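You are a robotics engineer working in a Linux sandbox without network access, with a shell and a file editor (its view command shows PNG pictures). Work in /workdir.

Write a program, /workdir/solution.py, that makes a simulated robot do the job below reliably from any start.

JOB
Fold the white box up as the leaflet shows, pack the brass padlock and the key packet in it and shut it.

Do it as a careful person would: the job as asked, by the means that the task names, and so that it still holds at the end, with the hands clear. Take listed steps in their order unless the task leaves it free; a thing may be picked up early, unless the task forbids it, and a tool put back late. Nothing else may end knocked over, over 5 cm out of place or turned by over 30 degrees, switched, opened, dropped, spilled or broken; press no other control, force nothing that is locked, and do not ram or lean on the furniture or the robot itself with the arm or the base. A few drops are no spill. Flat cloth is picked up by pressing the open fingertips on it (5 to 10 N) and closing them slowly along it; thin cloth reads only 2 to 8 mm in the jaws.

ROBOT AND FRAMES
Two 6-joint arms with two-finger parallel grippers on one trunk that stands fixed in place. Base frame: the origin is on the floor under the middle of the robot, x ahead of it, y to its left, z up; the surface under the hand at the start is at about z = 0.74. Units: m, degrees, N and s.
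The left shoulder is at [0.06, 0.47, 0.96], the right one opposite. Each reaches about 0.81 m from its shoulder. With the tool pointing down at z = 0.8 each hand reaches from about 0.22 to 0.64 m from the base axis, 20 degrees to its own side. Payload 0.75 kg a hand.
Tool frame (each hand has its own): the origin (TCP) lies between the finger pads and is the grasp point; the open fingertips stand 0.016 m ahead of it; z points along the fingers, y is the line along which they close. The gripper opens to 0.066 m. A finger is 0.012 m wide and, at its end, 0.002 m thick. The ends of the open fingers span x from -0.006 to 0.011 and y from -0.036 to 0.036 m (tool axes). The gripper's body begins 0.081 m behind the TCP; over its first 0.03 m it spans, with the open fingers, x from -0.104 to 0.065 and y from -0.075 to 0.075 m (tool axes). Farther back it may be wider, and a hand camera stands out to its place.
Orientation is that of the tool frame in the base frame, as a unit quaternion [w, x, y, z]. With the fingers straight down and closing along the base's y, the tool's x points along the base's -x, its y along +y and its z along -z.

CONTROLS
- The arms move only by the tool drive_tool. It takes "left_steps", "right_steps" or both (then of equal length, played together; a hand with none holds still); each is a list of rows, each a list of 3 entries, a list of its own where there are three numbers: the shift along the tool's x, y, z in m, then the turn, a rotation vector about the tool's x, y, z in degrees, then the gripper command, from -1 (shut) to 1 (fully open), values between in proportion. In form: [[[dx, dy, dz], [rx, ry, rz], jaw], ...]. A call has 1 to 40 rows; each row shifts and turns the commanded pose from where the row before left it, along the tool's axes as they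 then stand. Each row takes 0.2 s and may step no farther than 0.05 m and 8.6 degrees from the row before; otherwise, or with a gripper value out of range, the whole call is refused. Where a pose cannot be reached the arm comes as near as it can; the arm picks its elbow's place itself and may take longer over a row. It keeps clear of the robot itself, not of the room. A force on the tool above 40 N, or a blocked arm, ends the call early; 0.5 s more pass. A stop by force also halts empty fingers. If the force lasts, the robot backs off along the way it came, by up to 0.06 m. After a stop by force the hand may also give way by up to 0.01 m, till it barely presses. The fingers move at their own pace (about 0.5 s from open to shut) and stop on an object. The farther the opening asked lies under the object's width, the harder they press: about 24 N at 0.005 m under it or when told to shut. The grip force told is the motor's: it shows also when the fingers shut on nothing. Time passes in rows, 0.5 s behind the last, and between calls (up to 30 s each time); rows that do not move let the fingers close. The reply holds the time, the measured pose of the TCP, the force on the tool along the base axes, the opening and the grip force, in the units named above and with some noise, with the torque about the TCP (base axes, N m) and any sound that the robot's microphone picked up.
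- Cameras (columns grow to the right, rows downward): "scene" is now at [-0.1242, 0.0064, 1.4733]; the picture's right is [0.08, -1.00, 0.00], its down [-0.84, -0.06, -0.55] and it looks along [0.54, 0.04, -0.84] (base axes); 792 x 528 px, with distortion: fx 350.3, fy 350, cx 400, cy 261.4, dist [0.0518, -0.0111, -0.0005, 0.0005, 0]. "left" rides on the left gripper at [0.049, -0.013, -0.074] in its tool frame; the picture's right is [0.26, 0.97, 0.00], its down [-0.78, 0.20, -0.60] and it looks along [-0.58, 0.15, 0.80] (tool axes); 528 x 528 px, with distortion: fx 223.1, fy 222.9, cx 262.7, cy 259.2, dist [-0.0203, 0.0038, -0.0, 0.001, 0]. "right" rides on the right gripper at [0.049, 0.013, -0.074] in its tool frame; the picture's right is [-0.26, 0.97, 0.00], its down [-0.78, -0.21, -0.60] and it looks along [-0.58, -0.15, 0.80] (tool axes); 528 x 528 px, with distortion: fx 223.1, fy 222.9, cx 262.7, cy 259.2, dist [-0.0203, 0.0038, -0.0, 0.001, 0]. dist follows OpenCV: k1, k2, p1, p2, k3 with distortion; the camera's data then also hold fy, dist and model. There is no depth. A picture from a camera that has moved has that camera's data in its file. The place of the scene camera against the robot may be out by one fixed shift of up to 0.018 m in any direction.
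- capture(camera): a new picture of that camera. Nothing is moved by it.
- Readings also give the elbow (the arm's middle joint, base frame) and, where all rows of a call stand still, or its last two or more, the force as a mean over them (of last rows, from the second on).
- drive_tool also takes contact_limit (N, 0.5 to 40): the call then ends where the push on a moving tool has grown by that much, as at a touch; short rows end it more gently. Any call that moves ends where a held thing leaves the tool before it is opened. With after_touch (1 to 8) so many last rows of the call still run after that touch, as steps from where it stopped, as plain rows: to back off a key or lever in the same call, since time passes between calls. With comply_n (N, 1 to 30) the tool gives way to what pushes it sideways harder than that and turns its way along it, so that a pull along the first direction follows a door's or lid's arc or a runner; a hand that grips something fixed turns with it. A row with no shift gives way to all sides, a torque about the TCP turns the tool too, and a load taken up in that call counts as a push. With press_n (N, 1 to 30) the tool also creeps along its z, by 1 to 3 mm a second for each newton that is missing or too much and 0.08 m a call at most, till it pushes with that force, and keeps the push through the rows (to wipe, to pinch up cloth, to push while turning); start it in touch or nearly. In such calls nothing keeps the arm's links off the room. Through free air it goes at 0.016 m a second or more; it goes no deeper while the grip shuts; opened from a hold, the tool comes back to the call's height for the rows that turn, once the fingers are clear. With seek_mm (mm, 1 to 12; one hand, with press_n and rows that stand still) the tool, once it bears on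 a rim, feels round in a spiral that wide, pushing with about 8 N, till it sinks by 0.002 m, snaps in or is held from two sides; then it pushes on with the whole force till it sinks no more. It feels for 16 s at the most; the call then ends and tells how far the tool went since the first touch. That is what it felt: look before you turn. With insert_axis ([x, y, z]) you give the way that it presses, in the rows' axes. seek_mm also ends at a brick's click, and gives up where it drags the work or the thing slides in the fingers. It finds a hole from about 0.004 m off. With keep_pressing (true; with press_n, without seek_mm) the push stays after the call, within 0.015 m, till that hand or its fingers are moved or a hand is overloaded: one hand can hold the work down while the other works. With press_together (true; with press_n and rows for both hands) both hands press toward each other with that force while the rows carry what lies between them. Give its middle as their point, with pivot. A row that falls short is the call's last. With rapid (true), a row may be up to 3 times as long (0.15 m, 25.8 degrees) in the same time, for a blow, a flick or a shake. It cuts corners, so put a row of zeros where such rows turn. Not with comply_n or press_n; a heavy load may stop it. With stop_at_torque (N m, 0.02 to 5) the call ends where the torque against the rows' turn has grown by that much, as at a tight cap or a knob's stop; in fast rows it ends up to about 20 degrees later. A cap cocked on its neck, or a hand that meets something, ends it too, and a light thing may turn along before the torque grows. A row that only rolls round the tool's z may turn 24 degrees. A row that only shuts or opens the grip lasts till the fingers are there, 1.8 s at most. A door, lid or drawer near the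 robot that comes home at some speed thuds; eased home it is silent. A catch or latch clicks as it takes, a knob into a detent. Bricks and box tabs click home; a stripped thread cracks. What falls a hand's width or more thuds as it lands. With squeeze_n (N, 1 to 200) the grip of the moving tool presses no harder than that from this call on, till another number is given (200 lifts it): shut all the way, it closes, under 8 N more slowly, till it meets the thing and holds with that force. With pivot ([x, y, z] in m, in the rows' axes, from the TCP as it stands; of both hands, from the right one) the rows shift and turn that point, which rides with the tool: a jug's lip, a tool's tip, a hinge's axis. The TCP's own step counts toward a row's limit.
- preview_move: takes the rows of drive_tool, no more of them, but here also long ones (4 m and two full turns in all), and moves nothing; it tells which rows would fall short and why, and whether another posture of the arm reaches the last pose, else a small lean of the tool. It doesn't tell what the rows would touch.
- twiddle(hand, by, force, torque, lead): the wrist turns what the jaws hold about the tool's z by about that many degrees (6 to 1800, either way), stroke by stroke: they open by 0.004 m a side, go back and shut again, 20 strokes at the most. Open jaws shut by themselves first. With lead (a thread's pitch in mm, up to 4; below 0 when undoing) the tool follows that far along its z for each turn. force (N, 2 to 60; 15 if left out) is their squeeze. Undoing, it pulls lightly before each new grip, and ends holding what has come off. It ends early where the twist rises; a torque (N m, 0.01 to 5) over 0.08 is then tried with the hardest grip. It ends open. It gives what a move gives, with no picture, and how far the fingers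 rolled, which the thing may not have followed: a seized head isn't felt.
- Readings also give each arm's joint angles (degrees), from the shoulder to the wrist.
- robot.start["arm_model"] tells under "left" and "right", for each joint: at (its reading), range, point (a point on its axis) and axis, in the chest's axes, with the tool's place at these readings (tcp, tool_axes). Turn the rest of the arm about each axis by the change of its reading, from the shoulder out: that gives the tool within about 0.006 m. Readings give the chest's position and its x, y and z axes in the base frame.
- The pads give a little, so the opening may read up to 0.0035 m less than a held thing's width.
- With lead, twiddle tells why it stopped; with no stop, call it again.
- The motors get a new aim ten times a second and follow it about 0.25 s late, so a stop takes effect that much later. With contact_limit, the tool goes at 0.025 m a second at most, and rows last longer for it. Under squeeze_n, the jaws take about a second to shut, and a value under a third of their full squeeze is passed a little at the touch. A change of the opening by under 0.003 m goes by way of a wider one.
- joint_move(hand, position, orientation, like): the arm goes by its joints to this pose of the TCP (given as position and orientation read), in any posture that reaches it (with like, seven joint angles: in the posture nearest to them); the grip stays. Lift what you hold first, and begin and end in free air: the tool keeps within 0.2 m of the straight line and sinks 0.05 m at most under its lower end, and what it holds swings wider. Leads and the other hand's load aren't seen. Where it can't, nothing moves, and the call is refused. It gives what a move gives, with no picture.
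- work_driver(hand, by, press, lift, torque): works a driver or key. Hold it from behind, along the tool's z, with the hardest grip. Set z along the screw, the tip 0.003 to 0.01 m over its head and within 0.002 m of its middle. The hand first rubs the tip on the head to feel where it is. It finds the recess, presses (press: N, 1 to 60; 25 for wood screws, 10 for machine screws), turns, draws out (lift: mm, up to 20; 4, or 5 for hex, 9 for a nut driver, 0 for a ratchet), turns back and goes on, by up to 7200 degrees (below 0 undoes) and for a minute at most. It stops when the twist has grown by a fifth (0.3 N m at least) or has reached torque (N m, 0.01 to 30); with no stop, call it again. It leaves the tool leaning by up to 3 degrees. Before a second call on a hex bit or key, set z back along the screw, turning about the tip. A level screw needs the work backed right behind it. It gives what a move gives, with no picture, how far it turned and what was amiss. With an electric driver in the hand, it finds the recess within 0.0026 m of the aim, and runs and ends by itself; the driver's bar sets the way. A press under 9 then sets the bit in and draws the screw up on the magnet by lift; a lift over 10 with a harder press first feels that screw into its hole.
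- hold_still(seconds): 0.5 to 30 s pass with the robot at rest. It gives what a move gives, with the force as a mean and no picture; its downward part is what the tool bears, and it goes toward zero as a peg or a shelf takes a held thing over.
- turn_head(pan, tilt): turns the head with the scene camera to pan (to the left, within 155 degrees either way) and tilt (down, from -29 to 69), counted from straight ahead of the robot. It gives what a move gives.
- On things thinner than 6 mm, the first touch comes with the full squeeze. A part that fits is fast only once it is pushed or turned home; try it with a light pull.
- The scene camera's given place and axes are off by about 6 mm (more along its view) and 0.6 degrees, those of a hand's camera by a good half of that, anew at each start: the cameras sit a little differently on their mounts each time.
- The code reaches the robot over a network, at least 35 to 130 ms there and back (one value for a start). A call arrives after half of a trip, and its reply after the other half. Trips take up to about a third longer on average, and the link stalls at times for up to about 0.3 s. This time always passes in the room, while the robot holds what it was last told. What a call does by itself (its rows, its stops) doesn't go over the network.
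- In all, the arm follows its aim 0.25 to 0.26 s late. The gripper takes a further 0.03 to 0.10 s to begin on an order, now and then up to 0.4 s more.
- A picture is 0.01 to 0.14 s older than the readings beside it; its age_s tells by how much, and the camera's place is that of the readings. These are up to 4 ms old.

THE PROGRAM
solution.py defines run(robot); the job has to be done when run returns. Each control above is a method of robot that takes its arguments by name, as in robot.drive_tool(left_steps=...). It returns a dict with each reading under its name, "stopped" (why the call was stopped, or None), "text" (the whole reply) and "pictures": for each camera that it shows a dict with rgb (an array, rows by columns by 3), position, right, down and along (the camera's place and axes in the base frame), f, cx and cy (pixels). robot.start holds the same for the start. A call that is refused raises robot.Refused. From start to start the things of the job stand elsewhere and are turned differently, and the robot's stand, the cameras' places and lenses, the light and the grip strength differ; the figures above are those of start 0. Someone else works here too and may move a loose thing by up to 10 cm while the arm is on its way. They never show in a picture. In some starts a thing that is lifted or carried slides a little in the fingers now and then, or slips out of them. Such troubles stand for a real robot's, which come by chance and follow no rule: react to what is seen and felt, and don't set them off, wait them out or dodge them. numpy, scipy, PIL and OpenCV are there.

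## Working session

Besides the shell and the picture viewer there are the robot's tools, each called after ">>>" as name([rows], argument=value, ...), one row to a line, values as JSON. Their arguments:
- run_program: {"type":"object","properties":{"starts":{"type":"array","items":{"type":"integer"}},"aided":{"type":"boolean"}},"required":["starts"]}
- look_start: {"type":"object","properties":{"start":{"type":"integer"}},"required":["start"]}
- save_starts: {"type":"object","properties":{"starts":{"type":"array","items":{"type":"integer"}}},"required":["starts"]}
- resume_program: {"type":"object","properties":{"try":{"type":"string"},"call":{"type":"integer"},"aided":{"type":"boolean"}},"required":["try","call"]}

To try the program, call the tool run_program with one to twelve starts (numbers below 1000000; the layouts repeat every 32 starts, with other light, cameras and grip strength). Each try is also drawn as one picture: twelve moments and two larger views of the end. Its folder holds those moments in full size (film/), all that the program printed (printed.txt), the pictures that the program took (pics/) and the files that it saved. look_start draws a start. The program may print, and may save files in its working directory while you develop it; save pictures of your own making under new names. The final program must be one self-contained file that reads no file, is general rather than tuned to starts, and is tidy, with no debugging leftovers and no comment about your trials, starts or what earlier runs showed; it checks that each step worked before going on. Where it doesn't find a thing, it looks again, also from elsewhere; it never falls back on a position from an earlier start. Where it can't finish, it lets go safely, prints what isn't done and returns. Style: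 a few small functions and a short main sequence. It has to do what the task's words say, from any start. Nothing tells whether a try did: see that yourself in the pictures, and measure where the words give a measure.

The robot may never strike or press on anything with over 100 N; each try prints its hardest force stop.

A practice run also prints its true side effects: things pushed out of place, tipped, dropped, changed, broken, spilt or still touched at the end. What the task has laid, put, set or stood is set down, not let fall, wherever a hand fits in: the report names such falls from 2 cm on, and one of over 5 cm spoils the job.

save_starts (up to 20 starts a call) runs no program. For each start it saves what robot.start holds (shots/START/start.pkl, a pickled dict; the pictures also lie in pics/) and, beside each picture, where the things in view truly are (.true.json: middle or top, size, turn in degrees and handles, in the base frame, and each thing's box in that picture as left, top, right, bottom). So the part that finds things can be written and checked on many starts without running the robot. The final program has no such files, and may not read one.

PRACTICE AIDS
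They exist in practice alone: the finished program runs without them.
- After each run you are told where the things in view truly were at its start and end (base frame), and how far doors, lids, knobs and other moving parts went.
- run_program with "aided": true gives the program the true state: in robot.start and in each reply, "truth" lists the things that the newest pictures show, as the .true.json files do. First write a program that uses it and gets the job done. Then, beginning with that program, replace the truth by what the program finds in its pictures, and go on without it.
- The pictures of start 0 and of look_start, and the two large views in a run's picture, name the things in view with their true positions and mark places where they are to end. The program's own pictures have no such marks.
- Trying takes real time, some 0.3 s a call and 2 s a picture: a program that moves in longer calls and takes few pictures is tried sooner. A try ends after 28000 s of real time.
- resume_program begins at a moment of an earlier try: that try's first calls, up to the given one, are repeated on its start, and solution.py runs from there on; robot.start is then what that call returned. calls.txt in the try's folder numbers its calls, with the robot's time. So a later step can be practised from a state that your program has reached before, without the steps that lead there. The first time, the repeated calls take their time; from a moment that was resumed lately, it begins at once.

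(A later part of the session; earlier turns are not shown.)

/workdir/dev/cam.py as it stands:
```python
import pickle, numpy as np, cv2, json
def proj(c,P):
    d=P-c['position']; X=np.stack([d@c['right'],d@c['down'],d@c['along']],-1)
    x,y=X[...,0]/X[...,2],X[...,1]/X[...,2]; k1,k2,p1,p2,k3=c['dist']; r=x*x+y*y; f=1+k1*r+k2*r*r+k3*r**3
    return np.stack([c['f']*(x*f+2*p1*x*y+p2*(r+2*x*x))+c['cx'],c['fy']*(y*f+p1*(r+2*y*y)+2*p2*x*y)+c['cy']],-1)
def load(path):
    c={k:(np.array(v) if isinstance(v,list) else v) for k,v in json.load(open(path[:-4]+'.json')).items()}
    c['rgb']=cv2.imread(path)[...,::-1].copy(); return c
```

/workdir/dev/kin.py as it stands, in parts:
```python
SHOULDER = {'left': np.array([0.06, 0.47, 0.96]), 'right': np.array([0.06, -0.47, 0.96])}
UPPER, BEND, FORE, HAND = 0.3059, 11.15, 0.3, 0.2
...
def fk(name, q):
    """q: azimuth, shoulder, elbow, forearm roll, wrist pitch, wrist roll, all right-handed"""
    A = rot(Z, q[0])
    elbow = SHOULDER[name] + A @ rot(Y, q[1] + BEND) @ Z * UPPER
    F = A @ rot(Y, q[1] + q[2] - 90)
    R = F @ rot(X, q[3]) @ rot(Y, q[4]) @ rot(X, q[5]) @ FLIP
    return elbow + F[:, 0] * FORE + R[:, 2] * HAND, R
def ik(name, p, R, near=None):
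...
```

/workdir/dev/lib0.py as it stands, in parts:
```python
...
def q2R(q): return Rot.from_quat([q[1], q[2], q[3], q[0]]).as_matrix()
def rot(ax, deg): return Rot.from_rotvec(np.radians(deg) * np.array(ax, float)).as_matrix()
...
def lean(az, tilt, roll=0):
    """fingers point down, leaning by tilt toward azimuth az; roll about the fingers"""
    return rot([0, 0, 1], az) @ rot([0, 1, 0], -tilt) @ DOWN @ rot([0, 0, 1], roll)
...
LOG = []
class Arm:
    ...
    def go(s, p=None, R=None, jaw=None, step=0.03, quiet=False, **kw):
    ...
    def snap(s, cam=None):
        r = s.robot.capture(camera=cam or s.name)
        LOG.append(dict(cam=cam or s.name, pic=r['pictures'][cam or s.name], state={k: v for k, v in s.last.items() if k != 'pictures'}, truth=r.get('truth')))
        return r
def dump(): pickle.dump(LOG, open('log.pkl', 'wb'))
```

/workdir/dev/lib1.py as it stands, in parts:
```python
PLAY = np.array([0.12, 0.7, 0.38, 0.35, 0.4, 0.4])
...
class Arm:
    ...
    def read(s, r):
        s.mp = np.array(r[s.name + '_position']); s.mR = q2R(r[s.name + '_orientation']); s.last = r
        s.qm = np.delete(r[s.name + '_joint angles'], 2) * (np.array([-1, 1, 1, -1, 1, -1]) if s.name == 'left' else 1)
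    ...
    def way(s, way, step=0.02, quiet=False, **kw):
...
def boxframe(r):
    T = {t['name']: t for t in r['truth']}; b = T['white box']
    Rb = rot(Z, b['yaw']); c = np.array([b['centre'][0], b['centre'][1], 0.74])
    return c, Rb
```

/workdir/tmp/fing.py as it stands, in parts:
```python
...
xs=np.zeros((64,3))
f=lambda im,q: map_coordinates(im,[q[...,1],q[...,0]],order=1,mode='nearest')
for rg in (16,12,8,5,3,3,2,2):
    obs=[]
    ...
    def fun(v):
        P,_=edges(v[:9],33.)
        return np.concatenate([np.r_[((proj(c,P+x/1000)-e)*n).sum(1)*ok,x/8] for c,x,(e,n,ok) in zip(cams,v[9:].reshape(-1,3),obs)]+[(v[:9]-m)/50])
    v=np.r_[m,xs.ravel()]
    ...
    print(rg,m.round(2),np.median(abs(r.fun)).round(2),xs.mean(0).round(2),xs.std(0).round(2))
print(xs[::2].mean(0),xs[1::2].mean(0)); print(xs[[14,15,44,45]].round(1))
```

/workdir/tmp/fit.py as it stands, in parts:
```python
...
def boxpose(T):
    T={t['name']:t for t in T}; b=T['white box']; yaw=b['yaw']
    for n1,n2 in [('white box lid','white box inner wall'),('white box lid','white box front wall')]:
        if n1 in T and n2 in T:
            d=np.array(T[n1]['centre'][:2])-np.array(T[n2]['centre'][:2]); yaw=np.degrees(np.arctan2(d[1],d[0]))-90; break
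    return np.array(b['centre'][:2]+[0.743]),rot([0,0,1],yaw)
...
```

```bash
cd /workdir; python3 - <<'EOF'
s=open('tmp/fing.py').read()
s=s.replace("for rg in (16,12,8,5,3,3,2,2):","m=np.array([-2.5,9.2,15.7,0,-2,4.5,7.2,0.3,0.3])\nfor rg in (16,12,8,5,4):")
s=s.replace("(v[:9]-m)/50","(v[:9]-m)*1000")
s=s[:s.index("print(xs[::2]")]+'''
cor=[]
for c,x,(e,n,ok) in zip(cams,xs,obs):
    K=np.array([[c['f'],0,c['cx']],[0,c['fy'],c['cy']],[0,0,1]]); u=cv2.undistortPoints(e[:,None],K,c['dist'])[:,0]
    C=[];good=True;D=[]
    for f0 in (0,32):
        ls=[]
        for a,b in ((0,12),(12,20),(20,32)):
            k=np.arange(f0+a,f0+b); k=k[ok[k]]
            if len(k)<6: good=False; break
            l=cv2.fitLine(u[k].astype(np.float32)*223,cv2.DIST_HUBER,0,0.01,0.01).ravel(); L=np.array([-l[1],l[0],(l[1]*l[2]-l[0]*l[3])/223]); ls.append(L)
            if np.percentile(abs(np.c_[u[k],np.ones(len(k))]@L)*223,75)>0.5: good=False
        if not good: break
        for i in (0,1): h=np.cross(ls[i],ls[i+1]); C.append(h[:2]/h[2])
        D+= [ls[0],ls[2]]
    if good: cor.append((c,np.array(C),np.array(D)))
print(len(cor))
def pr(c,P): d=P-c['position']; return np.c_[d@c['right'],d@c['down']]/(d@c['along'])[:,None]
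def fun(v):
    xa,xb,za,zb,ya,yb=v[:6]; P=np.array([[xa,33+ya,za],[xb,33+yb,zb],[xa,-33-ya,za],[xb,-33-yb,zb]])
    return np.concatenate([np.r_[(pr(c,(P+x)/1000)-C).ravel()*223/.5,x/2] for (c,C,D),x in zip(cor,v[6:].reshape(-1,3))])
r=least_squares(fun,np.r_[-2,9,16,16,0,0,np.zeros(3*len(cor))]); print(r.x[:6].round(2),np.std(r.fun.reshape(-1,11)[:,:8])*.5,r.x[6:].reshape(-1,3).std(0))
# edge directions: null vector of the planes through camera and line
for k in (0,1):
    N=[]
    for c,C,D in cor:
        M=np.array([c['right'],c['down'],c['along']])
        N+=[D[k]@M,D[k+2]@M*[1,-1,1]]
    v=np.linalg.svd(np.array(N))[2][-1]; print(k,(v/-v[2]).round(3))
'''
exec(s)
EOF
```

```text
left [array([ 0.0484, -0.013 , -0.0745]), array([ 0.2562,  0.9666, -0.    ]), array([-0.7759,  0.2056, -0.5964]), array([-0.5764,  0.1528,  0.8027])] [0.00056051 0.00071824 0.00016887]
right [array([ 0.0486,  0.0131, -0.0734]), array([-0.2563,  0.9666,  0.0008]), array([-0.776 , -0.2053, -0.5963]), array([-0.5762, -0.1535,  0.8027])] [0.00060951 0.00056917 0.00023689]
16 [-2.5  9.2 15.7 -0.  -2.   4.5  7.2  0.3  0.3] 0.41 [-0.25  0.01  0.1 ] [2.66 2.28 3.56]
12 [-2.5  9.2 15.7 -0.  -2.   4.5  7.2  0.3  0.3] 0.41 [-0.26 -0.    0.23] [2.73 2.27 3.51]
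8 [-2.5  9.2 15.7 -0.  -2.   4.5  7.2  0.3  0.3] 0.43 [-0.24  0.    0.19] [2.73 2.28 3.51]
5 [-2.5  9.2 15.7 -0.  -2.   4.5  7.2  0.3  0.3] 0.39 [-0.2   0.    0.13] [2.73 2.27 3.49]
4 [-2.5  9.2 15.7 -0.  -2.   4.5  7.2  0.3  0.3] 0.29 [-0.19  0.    0.1 ] [2.73 2.27 3.48]
56
[ 3.97 13.05  6.6   7.12 -3.43 -3.23] 0.4020696893756279 [2.47910163 2.55434337 2.84024266]
0 [-0.346  0.09  -1.   ]
1 [ 0.21   0.393 -1.   ]
```

```bash
cd /workdir; python3 - <<'EOF' | tail -4
s=open('tmp/fing.py').read()
s=s.replace("for rg in (16,12,8,5,3,3,2,2):","m=np.array([-1.5,9.2,15.7,0,-7,4.5,8,1,0.3])\nfor rg in (16,12,8,5,4):")
s=s.replace("(v[:9]-m)/50","(v[:9]-m)*1000")
s=s[:s.index("print(xs[::2]")]+'''
cor=[]
for c,x,(e,n,ok) in zip(cams,xs,obs):
    K=np.array([[c['f'],0,c['cx']],[0,c['fy'],c['cy']],[0,0,1]]); u=cv2.undistortPoints(e[:,None],K,c['dist'])[:,0]
    C=[];good=True;D=[]
    for f0 in (0,32):
        ls=[]
        for a,b in ((0,12),(12,20),(20,32)):
            k=np.arange(f0+a,f0+b); k=k[ok[k]]
            if len(k)<6: good=False; break
            l=cv2.fitLine(u[k].astype(np.float32)*223,cv2.DIST_HUBER,0,0.01,0.01).ravel(); L=np.array([-l[1],l[0],(l[1]*l[2]-l[0]*l[3])/223]); ls.append(L)
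            if np.percentile(abs(np.c_[u[k],np.ones(len(k))]@L)*223,75)>0.5: good=False
        if not good: break
        for i in (0,1): h=np.cross(ls[i],ls[i+1]); C.append(h[:2]/h[2])
        D+= [ls[0],ls[2]]
    if good: cor.append((c,np.array(C),np.array(D)))
print(len(cor))
def pr(c,P): d=P-c['position']; return np.c_[d@c['right'],d@c['down']]/(d@c['along'])[:,None]
def fun(v):
    xa,xb,za,zb,ya,yb=v[:6]; P=np.array([[xa,33+ya,za],[xb,33+yb,zb],[xa,-33-ya,za],[xb,-33-yb,zb]])
    return np.concatenate([np.r_[(pr(c,(P+x)/1000)-C).ravel()*223/.5,x/2.5] for (c,C,D),x in zip(cor,v[6:].reshape(-1,3))]+[[ya*100]*11])
r=least_squares(fun,np.r_[-2,9,16,16,0,0,np.zeros(3*len(cor))]); print(r.x[:6].round(2),np.std(r.fun.reshape(-1,11)[:,:8])*.5,r.x[6:].reshape(-1,3).std(0))
for k in (0,1):
    N=[]
    for c,C,D in cor:
        M=np.array([c['right'],c['down'],c['along']])
        N+=[D[k]@M,D[k+2]@M*[1,-1,1]]
    v=np.linalg.svd(np.array(N))[2][-1]; print(k,(v/-v[2]).round(3))
'''
exec(s)
EOF
```

```text
55
[-1.24  8.92 16.13 16.56 -0.    0.2 ] 0.4049368699941138 [2.82640185 2.20779922 3.30050445]
0 [-0.352  0.093 -1.   ]
1 [ 0.215  0.379 -1.   ]
```

```bash
cd /workdir
cat > dev/e5.py <<'EOF'
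def run(robot):
    L, R = Arm(robot, 'left'), Arm(robot, 'right')
    c, Rb = boxframe(robot.start)
    rng = np.random.default_rng(1)
    L.go([0.33, 0.4, 0.98], lean(0, 0), 0.066, quiet=True)
    R.go([0.33, -0.4, 0.98], lean(0, 0), 0.066, quiet=True)
    R.snap('scene')
    for A, s in ((R, 1), (L, -1)):
        n = 0
        while n < 22:
            az = s * rng.uniform(0, 120); tilt = rng.uniform(-5, 45); roll = rng.uniform(-90, 90)
            Rt = lean(az, tilt, roll)
            p = c + [rng.uniform(-0.07, 0.05), rng.uniform(-0.12, 0.12), 0] - Rt[:, 2] * rng.uniform(0.07, 0.16)
            if p[0] < 0.33: continue
            q = ik(A.name, p - Rt @ A.tip, Rt)
            if q is None or q[2] < 35 or q[4] < 20 or q[4] > 115 or abs(q[3]) > 100 or abs(q[5]) > 130: continue
            qs = [A.q + (q - A.q) * t for t in np.linspace(0, 1, 9)[1:]]
            A.way([(fk(A.name, u)[0] + fk(A.name, u)[1] @ A.tip, fk(A.name, u)[1]) for u in qs], quiet=True)
            A.go(quiet=True); A.snap(); LOG[-1]['lead'] = A.lead.copy(); n += 1
        q = ik(A.name, np.array([0.33, -0.4 * s, 0.98]), lean(0, 0))
        qs = [A.q + (q - A.q) * t for t in np.linspace(0, 1, 9)[1:]]
        A.way([(fk(A.name, u)[0] + fk(A.name, u)[1] @ A.tip, fk(A.name, u)[1]) for u in qs], quiet=True)
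    dump()
EOF
cat dev/lib0.py dev/kin.py dev/lib1.py dev/e5.py > solution.py
```

```text
(no output)
```

>>> run_program(starts=[1,23,27], aided=true)

```text
start 1: the program ran to its end; ended at 260 s after 138 calls; force stops 0; side effects: none; picture: runs/013_start1/film.png
truly, at the start (base frame, m): white box middle [0.422, -0.065, 0.741], turned 173.0 degrees; brass padlock middle [0.492, 0.198, 0.748], turned 16.0 degrees; white box inside top [0.422, -0.066, 0.743], turned 173.0 degrees; key packet middle [0.41, 0.216, 0.748], turned 3.0 degrees; white box right side middle [0.31, -0.051, 0.741], turned to -0.0 degrees (shut 90.0, open 0.0); white box inner wall middle [0.441, 0.092, 0.741], turned to -0.0 degrees (shut 90.0, open 0.0); white box right back ear middle [0.298, -0.148, 0.741], turned to 0.0 degrees (shut 90.0, open 0.0); white box right front ear middle [0.322, 0.046, 0.741], turned to -0.0 degrees (shut 90.0, open 0.0); white box back wall middle [0.41, -0.162, 0.741], turned to -0.0 degrees (shut 90.0, open 0.0); white box wall top middle [0.438, 0.063, 0.741], turned to -0.0 degrees (shut 90.0, open 0.0); white box front wall middle [0.434, 0.033, 0.741], turned to -0.0 degrees (shut 90.0, open 0.0); white box right lid wing middle [0.298, -0.245, 0.741], turned to 0.0 degrees (shut 90.0, open 0.0); white box left side middle [0.535, -0.078, 0.741], turned to -0.0 degrees (shut 90.0, open 0.0); white box lid middle [0.399, -0.254, 0.741], turned to 0.0 degrees (shut 90.0, open 0.0); white box left back ear middle [0.523, -0.175, 0.741], turned to 0.0 degrees (shut 90.0, open 0.0); white box left front ear middle [0.546, 0.019, 0.741], turned to -0.0 degrees (shut 90.0, open 0.0)
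truly, at the end (base frame, m): white box middle [0.422, -0.065, 0.741], turned 173.0 degrees; brass padlock middle [0.492, 0.198, 0.748], turned 16.0 degrees; white box inside top [0.422, -0.066, 0.743], turned 173.0 degrees; key packet middle [0.41, 0.216, 0.748], turned 3.0 degrees; white box lid flap middle [0.388, -0.342, 0.741], turned to 0.0 degrees (shut 90.0, open 0.0); lever key middle [0.366, 0.577, 0.781], turned -90.0 degrees; white box right lid wing middle [0.298, -0.245, 0.741], turned to 0.0 degrees (shut 90.0, open 0.0); white box lid middle [0.399, -0.254, 0.741], turned to 0.0 degrees (shut 90.0, open 0.0); white box left lid wing middle [0.5, -0.27, 0.741], turned to 0.0 degrees (shut 90.0, open 0.0); white box back wall middle [0.41, -0.162, 0.741], turned to -0.0 degrees (shut 90.0, open 0.0); white box right back ear middle [0.298, -0.148, 0.741], turned to 0.0 degrees (shut 90.0, open 0.0); white box left back ear middle [0.523, -0.175, 0.741], turned to 0.0 degrees (shut 90.0, open 0.0); white box inner wall middle [0.441, 0.092, 0.741], turned to -0.0 degrees (shut 90.0, open 0.0); lock cover middle [0.463, 0.713, 0.747], turned -93.0 degrees; white box right side middle [0.31, -0.051, 0.741], turned to -0.0 degrees (shut 90.0, open 0.0); leaflet middle [0.681, -0.22, 0.873], turned -101.0 degrees
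truly, parts that move: white box right side turns from 90 (shut) to 0 (open) degrees: -0 at the start, -0 to -0 on the way, -0 at the end; white box inner wall turns from 90 (shut) to 0 (open) degrees: -0 at the start, -0 to -0 on the way, -0 at the end; white box right back ear turns from 90 (shut) to 0 (open) degrees: 0 at the start, 0 to 0 on the way, 0 at the end; white box right front ear turns from 90 (shut) to 0 (open) degrees: -0 at the start, -0 to -0 on the way, -0 at the end; white box back wall turns from 90 (shut) to 0 (open) degrees: -0 at the start, -0 to -0 on the way, -0 at the end; white box wall top turns from 90 (shut) to 0 (open) degrees: -0 at the start, -0 to -0 on the way, -0 at the end; white box front wall turns from 90 (shut) to 0 (open) degrees: -0 at the start, -0 to -0 on the way, -0 at the end; white box right lid wing turns from 90 (shut) to 0 (open) degrees: 0 at the start, 0 to 0 on the way, 0 at the end

start 23: the program ran to its end; ended at 266 s after 138 calls; force stops 0; side effects: none; picture: runs/013_start23/film.png
truly, at the start (base frame, m): white box middle [0.424, -0.049, 0.741], turned -173.0 degrees; brass padlock middle [0.382, 0.335, 0.748], turned -17.0 degrees; white box inside top [0.424, -0.051, 0.743], turned -173.0 degrees; key packet middle [0.422, 0.204, 0.748], turned -35.0 degrees; white box right side middle [0.312, -0.062, 0.741], turned to -0.0 degrees (shut 90.0, open 0.0); white box right front ear middle [0.3, 0.034, 0.741], turned to -0.0 degrees (shut 90.0, open 0.0); white box right back ear middle [0.323, -0.159, 0.741], turned to 0.0 degrees (shut 90.0, open 0.0); white box front wall middle [0.413, 0.048, 0.741], turned to -0.0 degrees (shut 90.0, open 0.0); white box back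 wall middle [0.436, -0.147, 0.741], turned to -0.0 degrees (shut 90.0, open 0.0); white box wall top middle [0.409, 0.078, 0.741], turned to -0.0 degrees (shut 90.0, open 0.0); white box inner wall middle [0.406, 0.107, 0.741], turned to -0.0 degrees (shut 90.0, open 0.0); white box left side middle [0.536, -0.036, 0.741], turned to -0.0 degrees (shut 90.0, open 0.0); white box right lid wing middle [0.345, -0.254, 0.741], turned to 0.0 degrees (shut 90.0, open 0.0); white box left front ear middle [0.525, 0.061, 0.741], turned to -0.0 degrees (shut 90.0, open 0.0); white box lid middle [0.446, -0.239, 0.741], turned to -0.0 degrees (shut 90.0, open 0.0); white box left back ear middle [0.548, -0.133, 0.741], turned to 0.0 degrees (shut 90.0, open 0.0)
truly, at the end (base frame, m): white box middle [0.424, -0.049, 0.741], turned -173.0 degrees; brass padlock middle [0.382, 0.335, 0.748], turned -17.0 degrees; white box inside top [0.424, -0.051, 0.743], turned -173.0 degrees; key packet middle [0.422, 0.204, 0.748], turned -35.0 degrees; white box right lid wing middle [0.345, -0.254, 0.741], turned to 0.0 degrees (shut 90.0, open 0.0); white box lid flap middle [0.457, -0.327, 0.741], turned to 0.0 degrees (shut 90.0, open 0.0); lever key middle [0.365, 0.627, 0.781], turned -90.0 degrees; white box lid middle [0.446, -0.239, 0.741], turned to -0.0 degrees (shut 90.0, open 0.0); white box right back ear middle [0.323, -0.159, 0.741], turned to 0.0 degrees (shut 90.0, open 0.0); white box back wall middle [0.436, -0.147, 0.741], turned to -0.0 degrees (shut 90.0, open 0.0); white box left lid wing middle [0.548, -0.23, 0.741], turned to 0.0 degrees (shut 90.0, open 0.0); white box inner wall middle [0.406, 0.107, 0.741], turned to -0.0 degrees (shut 90.0, open 0.0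); white box wall top middle [0.409, 0.078, 0.741], turned to -0.0 degrees (shut 90.0, open 0.0); white box right side middle [0.312, -0.062, 0.741], turned to -0.0 degrees (shut 90.0, open 0.0); white box left back ear middle [0.548, -0.133, 0.741], turned to 0.0 degrees (shut 90.0, open 0.0); white box front wall middle [0.413, 0.048, 0.741], turned to -0.0 degrees (shut 90.0, open 0.0)
truly, parts that move: white box right side turns from 90 (shut) to 0 (open) degrees: -0 at the start, -0 to -0 on the way, -0 at the end; white box right front ear turns from 90 (shut) to 0 (open) degrees: -0 at the start, -0 to -0 on the way, -0 at the end; white box right back ear turns from 90 (shut) to 0 (open) degrees: 0 at the start, 0 to 0 on the way, 0 at the end; white box front wall turns from 90 (shut) to 0 (open) degrees: -0 at the start, -0 to -0 on the way, -0 at the end; white box back wall turns from 90 (shut) to 0 (open) degrees: -0 at the start, -0 to -0 on the way, -0 at the end; white box wall top turns from 90 (shut) to 0 (open) degrees: -0 at the start, -0 to -0 on the way, -0 at the end; white box inner wall turns from 90 (shut) to 0 (open) degrees: -0 at the start, -0 to -0 on the way, -0 at the end; white box left side turns from 90 (shut) to 0 (open) degrees: -0 at the start, -0 to -0 on the way, -0 at the end

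start 27: the program ran to its end; ended at 248 s after 137 calls; force stops 0; side effects: none; picture: runs/013_start27/film.png
truly, at the start (base frame, m): white box middle [0.407, -0.038, 0.741], turned -168.0 degrees; brass padlock middle [0.44, 0.208, 0.748], turned -31.0 degrees; white box inside top [0.407, -0.039, 0.743], turned -168.0 degrees; key packet middle [0.602, 0.157, 0.748], turned -13.0 degrees; white box inner wall middle [0.374, 0.117, 0.741], turned to -0.0 degrees (shut 90.0, open 0.0); white box wall top middle [0.38, 0.088, 0.741], turned to -0.0 degrees (shut 90.0, open 0.0); white box front wall middle [0.386, 0.059, 0.741], turned to -0.0 degrees (shut 90.0, open 0.0); white box left front ear middle [0.497, 0.081, 0.741], turned to -0.0 degrees (shut 90.0, open 0.0); white box right front ear middle [0.276, 0.034, 0.741], turned to -0.0 degrees (shut 90.0, open 0.0); white box right side middle [0.296, -0.061, 0.741], turned to -0.0 degrees (shut 90.0, open 0.0); white box right back ear middle [0.316, -0.157, 0.741], turned to 0.0 degrees (shut 90.0, open 0.0); white box back wall middle [0.427, -0.134, 0.741], turned to -0.0 degrees (shut 90.0, open 0.0); white box left side middle [0.517, -0.014, 0.741], turned to -0.0 degrees (shut 90.0, open 0.0); white box right lid wing middle [0.347, -0.249, 0.741], turned to 0.0 degrees (shut 90.0, open 0.0); lever key middle [0.366, 0.527, 0.781], turned -90.0 degrees; white box lid middle [0.447, -0.225, 0.741], turned to 0.0 degrees (shut 90.0, open 0.0)
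truly, at the end (base frame, m): white box middle [0.407, -0.038, 0.741], turned -168.0 degrees; brass padlock middle [0.44, 0.208, 0.748], turned -31.0 degrees; white box inside top [0.407, -0.039, 0.743], turned -168.0 degrees; key packet middle [0.602, 0.157, 0.748], turned -13.0 degrees; lever key middle [0.366, 0.527, 0.781], turned -90.0 degrees; white box right lid wing middle [0.347, -0.249, 0.741], turned to 0.0 degrees (shut 90.0, open 0.0); white box lid flap middle [0.465, -0.311, 0.741], turned to 0.0 degrees (shut 90.0, open 0.0); white box lid middle [0.447, -0.225, 0.741], turned to 0.0 degrees (shut 90.0, open 0.0); white box right back ear middle [0.316, -0.157, 0.741], turned to 0.0 degrees (shut 90.0, open 0.0); white box back wall middle [0.427, -0.134, 0.741], turned to -0.0 degrees (shut 90.0, open 0.0); white box inner wall middle [0.374, 0.117, 0.741], turned to -0.0 degrees (shut 90.0, open 0.0); white box left lid wing middle [0.547, -0.207, 0.741], turned to 0.0 degrees (shut 90.0, open 0.0); lock cover middle [0.463, 0.663, 0.747], turned -93.0 degrees; white box wall top middle [0.38, 0.088, 0.741], turned to -0.0 degrees (shut 90.0, open 0.0); deadbolt middle [0.364, 0.693, 0.749], turned -86.0 degrees; white box right side middle [0.296, -0.061, 0.741], turned to -0.0 degrees (shut 90.0, open 0.0)
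truly, parts that move: white box inner wall turns from 90 (shut) to 0 (open) degrees: -0 at the start, -0 to -0 on the way, -0 at the end; white box wall top turns from 90 (shut) to 0 (open) degrees: -0 at the start, -0 to -0 on the way, -0 at the end; white box front wall turns from 90 (shut) to 0 (open) degrees: -0 at the start, -0 to -0 on the way, -0 at the end; white box left front ear turns from 90 (shut) to 0 (open) degrees: -0 at the start, -0 to -0 on the way, -0 at the end; white box right front ear turns from 90 (shut) to 0 (open) degrees: -0 at the start, -0 to -0 on the way, -0 at the end; white box right side turns from 90 (shut) to 0 (open) degrees: -0 at the start, -0 to -0 on the way, -0 at the end; white box right back ear turns from 90 (shut) to 0 (open) degrees: 0 at the start, 0 to 0 on the way, 0 at the end; white box back wall turns from 90 (shut) to 0 (open) degrees: -0 at the start, -0 to -0 on the way, -0 at the end
```

```bash
cd /workdir; cat > dev/vis0.py <<'EOF'
from scipy.optimize import least_squares
from scipy.ndimage import map_coordinates, gaussian_filter
def lens(c, V):
    x, y = V[..., 0] / V[..., 2], V[..., 1] / V[..., 2]; k1, k2, p1, p2, k3 = c['dist']; r = x * x + y * y; f = 1 + k1 * r + k2 * r * r + k3 * r ** 3
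    return np.stack([c['f'] * (x * f + 2 * p1 * x * y + p2 * (r + 2 * x * x)) + c['cx'], c['fy'] * (y * f + p1 * (r + 2 * y * y) + 2 * p2 * x * y) + c['cy']], -1)
def at(im, q): return map_coordinates(im, [q[..., 1], q[..., 0]], order=1, mode='nearest')
def rv2R(v): return Rot.from_rotvec(v).as_matrix()
MOUNT = {n: (np.array([0.0485, s * 0.013, -0.074]), np.array([[-s * 0.2562, 0.9666, 0], [-0.7759, -s * 0.2055, -0.5964], [-0.5763, -s * 0.153, 0.8027]]).T) for n, s in (('left', -1), ('right', 1))}
def finger_edges(gap):
    P, T = [], []
    for s in (1, -1):
        A, B = np.array([-1.2, gap * 500, 16.1]), np.array([8.9, gap * 500 + 0.2, 16.5])
        for a, b, n in ((A + 25 * np.array([-.352, .093, -1]), A, 12), (A, B, 8), (B, B + 20 * np.array([.215, .379, -1]), 12)):
            t = np.linspace(.15, .85, n)[:, None]; P.append((a + (b - a) * t) * [1, s, 1]); T.append(np.tile((b - a) * [s, 1, s], (n, 1)))
    return np.vstack(P) / 1000, np.vstack(T) / 1e6
def find_mount(name, pics, gap):
    p0, Rc = MOUNT[name]; P, T = finger_edges(gap); x = np.zeros(3); c = pics[0]
    lin = gaussian_filter(np.mean([c['rgb'].astype(float).mean(2) for c in pics], 0), 0.7)
    for rg in (22, 16, 12, 8, 5, 3, 3):
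        uv = lens(c, (P - p0 - x) @ Rc); t = lens(c, (P + T - p0 - x) @ Rc) - uv; n = np.c_[-t[:, 1], t[:, 0]]; n /= np.linalg.norm(n, axis=1)[:, None]
        if at(lin, uv + 22 * n).mean() < at(lin, uv - 22 * n).mean(): n = -n
        s = np.arange(-rg, rg + .1, 0.25); q = uv[:, None] + s[None, :, None] * n[:, None]
        gr = (at(lin, q + 0.5 * n[:, None]) - at(lin, q - 0.5 * n[:, None])); e = q[np.arange(len(q)), gr.argmax(1)]; ok = gr.max(1) > 6
        r = least_squares(lambda x: np.r_[((lens(c, (P - p0 - x) @ Rc) - e) * n).sum(1) * ok, x / 0.01], x, loss='cauchy', f_scale=max(.5, rg / 5)); x = r.x
    return p0 + x, np.median(abs(r.fun))
OUTLINE = [[(0, -182.6), (28, -182.6)], [(32, -185.7), (63, -185.7)], [(67, -182.6), (82.5, -182.6)], [(82.5, -182.6), (84.6, -131.5)],
 [(89.5, -127.8), (128, -127.8), (137.6, -107.5), (137.6, -70)], [(139.5, -68), (139.5, 68)], [(137.6, 70), (137.6, 107.5), (128, 127.8), (89.5, 127.8)],
 [(90, 132.5), (99, 138), (108, 148), (117, 161.5), (126.6, 180), (126.6, 232.7), (84, 249.6)], [(77, 259), (65.5, 301.6), (0, 301.6)], [(65, -67), (31, -67)], [(31, -63), (65, -63)]]
def outline(step=4):
    P, N = [], []
    for ch in OUTLINE:
        for a, b in zip(ch, ch[1:]):
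            a, b = np.array(a, float), np.array(b, float); L = np.linalg.norm(b - a); d = (b - a) / L; n = np.array([d[1], -d[0]])
            if a[1] in (-67, -63): n = -n if False else n
            for t in np.linspace(2, L - 2, max(2, int(L / step))):
                for s in (1, -1): P.append(np.r_[(a + d * t) * [s, 1], 3]); N.append(np.r_[n * [s, 1], 0])
    return np.array(P) / 1000, np.array(N)
def flat_edges(c, pos, Rc, W, NW, rg):
    if 'lin' not in c:
        c['lin'] = gaussian_filter(c['rgb'][..., 2].astype(float), 0.7); mx = c['rgb'].max(2)
        c['dark'] = cv2.dilate(cv2.morphologyEx((mx < 0.38 * np.percentile(mx, 90)).astype(np.uint8), cv2.MORPH_OPEN, np.ones((7, 7))), np.ones((9, 9))).astype(float)
    pr = lambda P: lens(c, (P - pos) @ Rc)
    uv = pr(W); t = pr(W + np.cross(NW, Z) * 1e-4) - uv; n = np.c_[t[:, 1], -t[:, 0]]; n *= np.sign(((pr(W + NW * 1e-4) - uv) * n).sum(1))[:, None]; n /= np.linalg.norm(n, axis=1)[:, None] + 1e-12
    s = np.arange(-rg, rg + .1, 0.25); q = uv[:, None] + s[None, :, None] * n[:, None]
    gr = at(c['lin'], q - 0.5 * n[:, None]) - at(c['lin'], q + 0.5 * n[:, None]); k = gr.argmax(1); e = q[np.arange(len(q)), k]
    V = (W - pos) @ Rc
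    ok = (gr.max(1) > 10) & (at(c['dark'], e) == 0) & (uv > 4).all(1) & (uv[:, 0] < c['rgb'].shape[1] - 5) & (uv[:, 1] < c['rgb'].shape[0] - 5) & (V[:, 2] > 0.03) & (np.hypot(V[:, 0], V[:, 1]) < 1.7 * V[:, 2]) & (k > 0) & (k < len(s) - 1)
    return ok, e, n
EOF
cat > tmp/cal.py <<'EOF'
for f in ('lib0','kin','vis0'): exec(open(f'dev/{f}.py').read())
import sys; sys.path.insert(0,'tmp'); from fit import boxpose
P,N=outline(); out={}
for s in (1,23,27):
    log=pickle.load(open(f'runs/013_start{s}/log.pkl','rb')); o,Rb=boxpose(log[0]['truth']); o[2]=0.74
    W=o+P@Rb.T; NW=N@Rb.T
    for name in ('right','left'):
        es=[e for e in log if e['cam']==name]
        m,q=find_mount(name,[e['pic'] for e in es],0.066); print(s,name,((m-MOUNT[name][0])*1000).round(1),round(q,2),[((find_mount(name,[e['pic']],0.066)[0]-m)*1000).round(1).tolist() for e in es[:3]])
        rows=[]
        for e in es:
            c=e['pic']; pos=c['position'].copy(); Rc=np.array([c['right'],c['down'],c['along']]).T
            Rt=Rc@MOUNT[name][1].T; pt=pos-Rt@MOUNT[name][0]   # tool as the camera data tell it
            st=e['state']; pm=np.array(st[name+'_position']); Rm=q2R(st[name+'_orientation'])
            pos=pt+Rt@m; x=np.zeros(6)
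            for rg in (25,18,12,8,5,3,3):
                ok,ed,n=flat_edges(c,pos+x[:3],rv2R(x[3:])@Rc,W,NW,rg)
                r=least_squares(lambda x: np.r_[((lens(c,(W[ok]-pos-x[:3])@rv2R(x[3:])@Rc)-ed[ok])*n[ok]).sum(1),x[:3]/0.02,x[3:]/0.1],x,loss='cauchy',f_scale=max(.5,rg/5)); x=r.x
            R2=rv2R(x[3:])@Rt; p2=pos+x[:3]-R2@m
            qm=np.delete(st[name+'_joint angles'],2)*(np.array([-1,1,1,-1,1,-1]) if name=='left' else 1)
            rows.append(dict(q=qm,p=p2,R=R2,pm=pm,Rm=Rm,pt=pt,Rt=Rt,lead=e['lead'],n=(abs(r.fun)<1).sum(),med=np.median(abs(r.fun)),cov=np.linalg.inv(r.jac.T@r.jac)))
        out[s,name]=rows
pickle.dump(out,open('tmp/cal.pkl','wb'))
for r in out[1,'right']:
    print(r['n'],round(r['med'],2),r['q'],(ik('right',r['p'],r['R'],r['q'])-r['q']).round(1),np.sign(r['lead']).astype(int),((r['p']-r['pm'])*1000).round(1),((r['pt']-r['pm'])*1000).round(1),((fk('right',r['q'])[0]-r['pm'])*1000).round(1))
EOF
python3 tmp/cal.py
```

```text
1 right [-1.4  2.8 -0.8] 0.25 [[-0.0, 0.0, 0.0], [-0.0, 0.0, 0.0], [-0.0, -0.0, 0.0]]
1 left [-0.4 -0.9 -0.4] 0.25 [[-0.0, 0.0, -0.0], [0.0, 0.0, 0.0], [0.0, -0.0, -0.0]]
23 right [-1.4 -0.7 -0.7] 0.23 [[0.0, 0.0, -0.1], [-0.0, 0.0, -0.0], [0.0, 0.0, -0.1]]
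23 left [-1.4 -1.7  3.2] 0.21 [[0.0, -0.1, -0.1], [0.1, -0.0, -0.1], [0.0, 0.0, 0.0]]
27 right [ 3.9 -0.4 -3.7] 0.24 [[-0.0, 0.0, -0.1], [0.0, -0.0, 0.0], [0.0, 0.0, -0.0]]
27 left [-1.4 -2.7 -2. ] 0.21 [[-0.0, 0.0, 0.1], [0.0, 0.0, -0.0], [0.0, -0.0, -0.0]]
146 0.24 [ 50.8  33.3  79.5  14.   57.8 -46.3] [-1.3 -1.5  2.3  5.  -2.4  0.5] [ 1  1 -1  1 -1 -1] [0.5 0.6 6.1] [ 0.6  0.7 -0.7] [ 0.2 -0.1  0.3]
251 0.24 [53.6 26.2 82.3 -4.6 64.9 75.9] [-1.1 -1.6  2.3  3.7 -2.4  1.9] [ 1 -1  1 -1  1  1] [-4.1 -0.3  1.6] [ 0.1  0.6 -0.6] [-0.5  0.3  0.1]
248 0.25 [  20.1   23.9   96.4   34.7   67.6 -103.8] [-1.7 -0.9  1.6  5.  -1.4  0.2] [-1 -1  1  1  1 -1] [5.2 0.1 7. ] [ 0.5  0.4 -0.5] [-0.1 -0.6 -0.1]
153 0.24 [46.7 32.4 75.7  3.9 65.  35.2] [-1.  -1.8  3.   3.8 -3.1  1.4] [ 1  1 -1 -1  1  1] [-2.8  0.4  3.2] [ 0.3  0.5 -0.7] [ 0.  -0.   0.3]
169 0.23 [ 54.7  10.6 124.4 -56.4  25.  117.9] [-1.  -0.9  1.1  2.7 -1.2  3.4] [ 1 -1  1 -1 -1  1] [-2.4 -6.8 -1.9] [ 0.7  0.5 -0.8] [-0.2 -0.1 -0.5]
126 0.01 [ 42.8  17.5 113.2 -17.6  24.2  86.1] [-1.  -0.8  1.2  2.5 -1.7  3.4] [-1  1 -1  1 -1 -1] [ 0.1 -4.2  1.5] [ 0.3  0.5 -0.8] [-0.4 -0.2  0.1]
167 0.24 [ 47.1  28.7  81.3  15.8  63.1 -50.8] [-1.4 -1.6  2.5  4.9 -2.6  0.5] [ 1  1 -1  1  1 -1] [-0.3  0.9  6.3] [ 0.5  0.7 -0.5] [-0.  -0.3  0.1]
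123 0.23 [ 38.5  35.5  95.   55.1  42.6 -71.8] [-1.2 -1.3  2.6  6.5 -2.5 -1.2] [-1  1  1  1 -1 -1] [ 8.4 -3.7  7.2] [ 0.4  0.3 -0.7] [-0.8  0.1  0. ]
172 0.24 [51.2 35.2 78.9 -1.7 68.  10.7] [-1.1 -1.5  2.4  3.9 -2.8  1.7] [ 1 -1 -1 -1  1  1] [-3.7  1.6  1.8] [ 0.3  0.5 -0.3] [-0.5 -0.2  0.4]
169 0.25 [ 48.5  24.1  95.4   3.1  57.1 -54.8] [-1.2 -1.3  2.   4.5 -2.5  1. ] [-1 -1  1  1 -1 -1] [-3.2  1.9  2.6] [ 0.2  0.5 -0.7] [-0.4 -0.1  0.3]
161 0.24 [ 59.8  33.3  86.7 -27.8  44.6  42.8] [-0.9 -1.5  2.6  2.8 -2.9  3. ] [ 1  1 -1 -1 -1  1] [-4.  -4.3 -0.9] [ 0.5  0.6 -0.7] [-0.4 -0.5 -0.2]
142 0.22 [ 37.8  33.6  90.3  32.7  50.1 -30.6] [-1.3 -1.5  2.6  5.2 -2.8  0.1] [-1  1  1  1  1 -1] [ 4.6 -1.1  6.6] [ 0.5  0.4 -0.7] [-0.4  0.  -0.1]
176 0.24 [  43.8   22.7   91.6    7.7   64.3 -123.1] [-1.6 -1.1  1.7  5.1 -1.7  0.4] [ 1 -1  1 -1  1 -1] [-2.4  1.8  2.7] [ 0.4  0.5 -0.5] [-0.3 -0.1 -0.1]
154 0.25 [ 52.   47.3  53.4   0.6  78.6 -54.2] [-1.4 -2.   3.4  4.7 -3.   1. ] [ 1  1 -1 -1  1  1] [-2.7  0.6  3.1] [ 0.4  0.6 -0.4] [-0.1  0.1  0.6]
147 0.23 [ 37.9  18.9 121.1  69.8  20.5 -54.9] [-1.3 -1.1  1.7  7.6 -1.6 -2.3] [-1 -1  1  1 -1 -1] [ 8.2 -9.6  4.2] [ 0.4  0.4 -0.5] [-0.4 -0.3 -0.3]
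178 0.24 [49.6 27.7 86.8 -3.4 62.  -0.8] [-1.2 -1.4  1.9  4.1 -2.5  1.7] [ 1  1 -1 -1  1  1] [-3.1  1.3  1.8] [ 0.3  0.6 -0.6] [-0.6 -0.6 -0.5]
176 0.22 [ 27.3  44.   63.7  35.8  75.6 -47.4] [-1.6 -1.5  2.9  4.9 -2.5 -0. ] [-1  1 -1  1  1 -1] [ 4.9 -1.3  8.6] [ 0.4  0.5 -0.9] [-0.3  0.1  0.2]
221 0.25 [  28.4   32.1   78.7   16.2   69.4 -130.5] [-1.7 -0.8  1.5  5.1 -1.5  0.4] [ 1 -1  1 -1 -1 -1] [1.9 0.8 4.2] [ 0.7  0.8 -0.6] [ 0.1 -0.2  0.2]
204 0.24 [ 48.5  25.1  85.9  -7.8  56.  -19. ] [-1.2 -1.4  2.2  4.2 -2.6  1.7] [ 1 -1  1 -1 -1  1] [-3.2 -0.1  1.3] [ 0.4  0.4 -0.7] [-0.3  0.   0. ]
216 0.24 [ 35.8   9.6 118.2  35.9  33.2 -62.7] [-1.2 -1.2  1.8  5.8 -2.3 -0.2] [-1 -1  1  1 -1 -1] [ 4.3 -3.1  5.7] [ 0.6  0.5 -0.5] [-0.1 -0.4  0. ]
109 0.24 [ 58.3  41.5  71.   -5.9  48.4 -71.9] [-1.1 -1.8  3.4  4.3 -3.6  1.9] [ 1  1 -1 -1  1 -1] [-2.5 -2.   2.4] [ 0.5  0.4 -0.7] [-0.4  0.2  0.3]
194 0.25 [  26.5   27.8   94.7   20.3   51.8 -127.6] [-1.6 -1.2  1.8  4.9 -1.7  0.3] [-1 -1  1  1  1 -1] [ 1.9 -1.2  5.9] [ 0.5  0.9 -0.6] [-0.2  0.   0. ]
```

```bash
cd /workdir; cat > tmp/cal2.py <<'EOF'
for f in ('lib0','kin','vis0'): exec(open(f'dev/{f}.py').read())
out=pickle.load(open('tmp/cal.pkl','rb'))
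def grav(name,q):
    A=rot(Z,q[0]); sh=SHOULDER[name]; el=sh+A@rot(Y,q[1]+BEND)@Z*UPPER; F=A@rot(Y,q[1]+q[2]-90); w=el+F[:,0]*FORE; p,R=fk(name,q)
    ms=[(0.8,(sh+el)/2+(el-sh)*0.2),(0.75,(el+w)/2),(0.9,w+R[:,2]*0.08)]
    ax=[(Z,sh,0),(A[:,1],sh,0),(A[:,1],el,1),(F[:,0],w,2),((F@rot(X,q[3]))[:,1],w,2),(R[:,2],w,3)]
    return np.array([sum(a@np.cross(c-o,[0,0,-9.8*m]) for m,c in ms[k:]) for a,o,k in ax],float)
def model(name,r,v,use):
    q=r['qq']+v[:6]
    if 'g' in use: q=q+v[18:24]*r['g']
    if 'b' in use: q=q+v[24:30]*np.sign(r['lead'])
    if 's' in use: q=q+v[30:36]*np.tanh(r['g']/0.05)
    p,R=fk(name,q)
    if 'r' in use: R=R@rv2R(np.radians(v[6:9]))
    if 't' in use: p=p+R@v[9:12]/1000
    if 'B' in use: p=p+v[12:15]/1000
    if 'Q' in use: M=rv2R(np.radians([v[15],v[16],0])); p=SHOULDER[name]+M@(p-SHOULDER[name]); R=M@R
    return p,R
for use in ('','r','t','rt','rtB','rtBQ','rtg','rtb','rtgb','rtBgbs'):
    line=''
    for (s,name),rows in out.items():
        rows=[r for r in rows if r['n']>120 and r['med']>0.1]
        for r in rows: r['qq']=ik(name,r['pt'],r['Rt'],r['q']); r['g']=grav(name,r['q'])
        def fun(v):
            o=[]
            for r in rows:
                p,R=model(name,r,v,use); o+=[(p-r['p'])*1000,Rot.from_matrix(R@r['R'].T).as_rotvec()*200]
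            return np.r_[np.concatenate(o),v*0.05]
        f=least_squares(fun,np.zeros(36)); e=f.fun[:-36].reshape(-1,6)
        line+=' | %.2f %.2f'%(np.sqrt((e[:,:3]**2).sum(1).mean()),np.degrees(np.sqrt((e[:,3:]**2).sum(1).mean())/200))
        if use in('rt','rtgb'): print('   ',s,name,f.x[:12].round(1),f.x[18:30].round(2) if 'g' in use else '')
    print(use,line)
EOF
python3 tmp/cal2.py
```

```text
  | 2.07 0.64 | 1.43 0.47 | 2.42 0.49 | 1.50 0.47 | 1.01 0.34 | 1.76 0.43
r  | 1.83 0.34 | 1.40 0.38 | 2.31 0.40 | 1.43 0.29 | 0.93 0.28 | 1.78 0.38
t  | 1.95 0.53 | 1.41 0.44 | 2.28 0.38 | 1.43 0.48 | 1.00 0.29 | 1.58 0.42
    1 right [-1.3 -1.3  1.6  4.1 -1.6  0.6  0.  -0.6  0.6  0.8  0.9  0.5] 
    1 left [ 1.4  0.6 -0.8 -2.1  2.5 -1.1 -0.   0.3 -1.1 -0.6 -0.1 -0.4] 
    23 right [-0.5 -1.8  2.3  3.3 -3.4  1.9  0.1 -0.3  1.9  1.   1.   0.9] 
    23 left [-1.2 -0.9  1.5  1.3 -3.  -1.6 -0.3 -0.3 -1.6 -0.5  0.  -0.5] 
    27 right [ 1.1 -0.4  0.6 -2.4 -1.3  0.5  0.1 -0.2  0.5  0.2  0.3  1.1] 
    27 left [ 1.5  0.6 -1.3 -2.3  3.2  1.3 -0.2 -0.1  1.3 -0.9  0.4  0.2] 
rt  | 1.68 0.29 | 1.35 0.36 | 2.16 0.33 | 1.34 0.30 | 0.92 0.25 | 1.62 0.36
rtB  | 0.87 0.20 | 1.06 0.21 | 0.92 0.20 | 0.99 0.20 | 0.75 0.18 | 1.17 0.21
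rtBQ  | 0.81 0.20 | 0.96 0.21 | 0.77 0.18 | 0.97 0.20 | 0.69 0.17 | 1.05 0.21
rtg  | 1.32 0.29 | 1.30 0.35 | 1.74 0.36 | 1.26 0.29 | 0.81 0.25 | 1.50 0.34
rtb  | 1.55 0.26 | 1.33 0.34 | 1.94 0.33 | 1.25 0.30 | 0.88 0.24 | 1.57 0.34
    1 right [-1.3 -2.   1.2  4.2 -1.6  0.7  0.  -0.6  0.7  0.6  0.7  0.8] [-0.    0.08  0.15  0.91 -0.37  0.    0.02 -0.02 -0.02  0.04 -0.01  0.07]
    1 left [ 1.4  0.8  0.1 -2.1  2.4 -1.1 -0.   0.3 -1.1 -0.5 -0.1 -0.7] [ 0.   -0.02 -0.25 -0.43  0.77  0.   -0.03  0.01 -0.02 -0.05  0.03 -0.12]
    23 right [-0.5 -2.5  2.1  3.4 -3.4  1.9  0.1 -0.3  1.9  0.7  0.9  1.5] [ 0.    0.07  0.09  1.2  -0.27  0.    0.02 -0.03 -0.07  0.06  0.02  0.09]
    23 left [-1.2 -1.7  2.3  1.3 -3.  -1.7 -0.2 -0.3 -1.7 -0.5  0.2  0.3] [ 0.    0.07 -0.18  0.23  0.17 -0.    0.02 -0.01 -0.02 -0.03  0.05  0.03]
    27 right [ 1.1 -0.6  0.2 -2.4 -1.3  0.5  0.1 -0.2  0.5  0.1  0.2  1.1] [ 0.    0.02  0.14  0.22 -0.03 -0.   -0.   -0.01 -0.02 -0.02 -0.02  0.03]
    27 left [ 1.5  1.  -0.4 -2.3  3.3  1.3 -0.2 -0.1  1.3 -0.9  0.3  0.1] [-0.   -0.03 -0.29 -0.21  0.42  0.    0.02 -0.01 -0.    0.02 -0.02 -0.06]
rtgb  | 1.31 0.29 | 1.26 0.34 | 1.69 0.35 | 1.20 0.29 | 0.82 0.24 | 1.48 0.34
rtBgbs  | 0.79 0.19 | 0.99 0.20 | 0.86 0.18 | 0.92 0.21 | 0.71 0.18 | 1.10 0.22
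```

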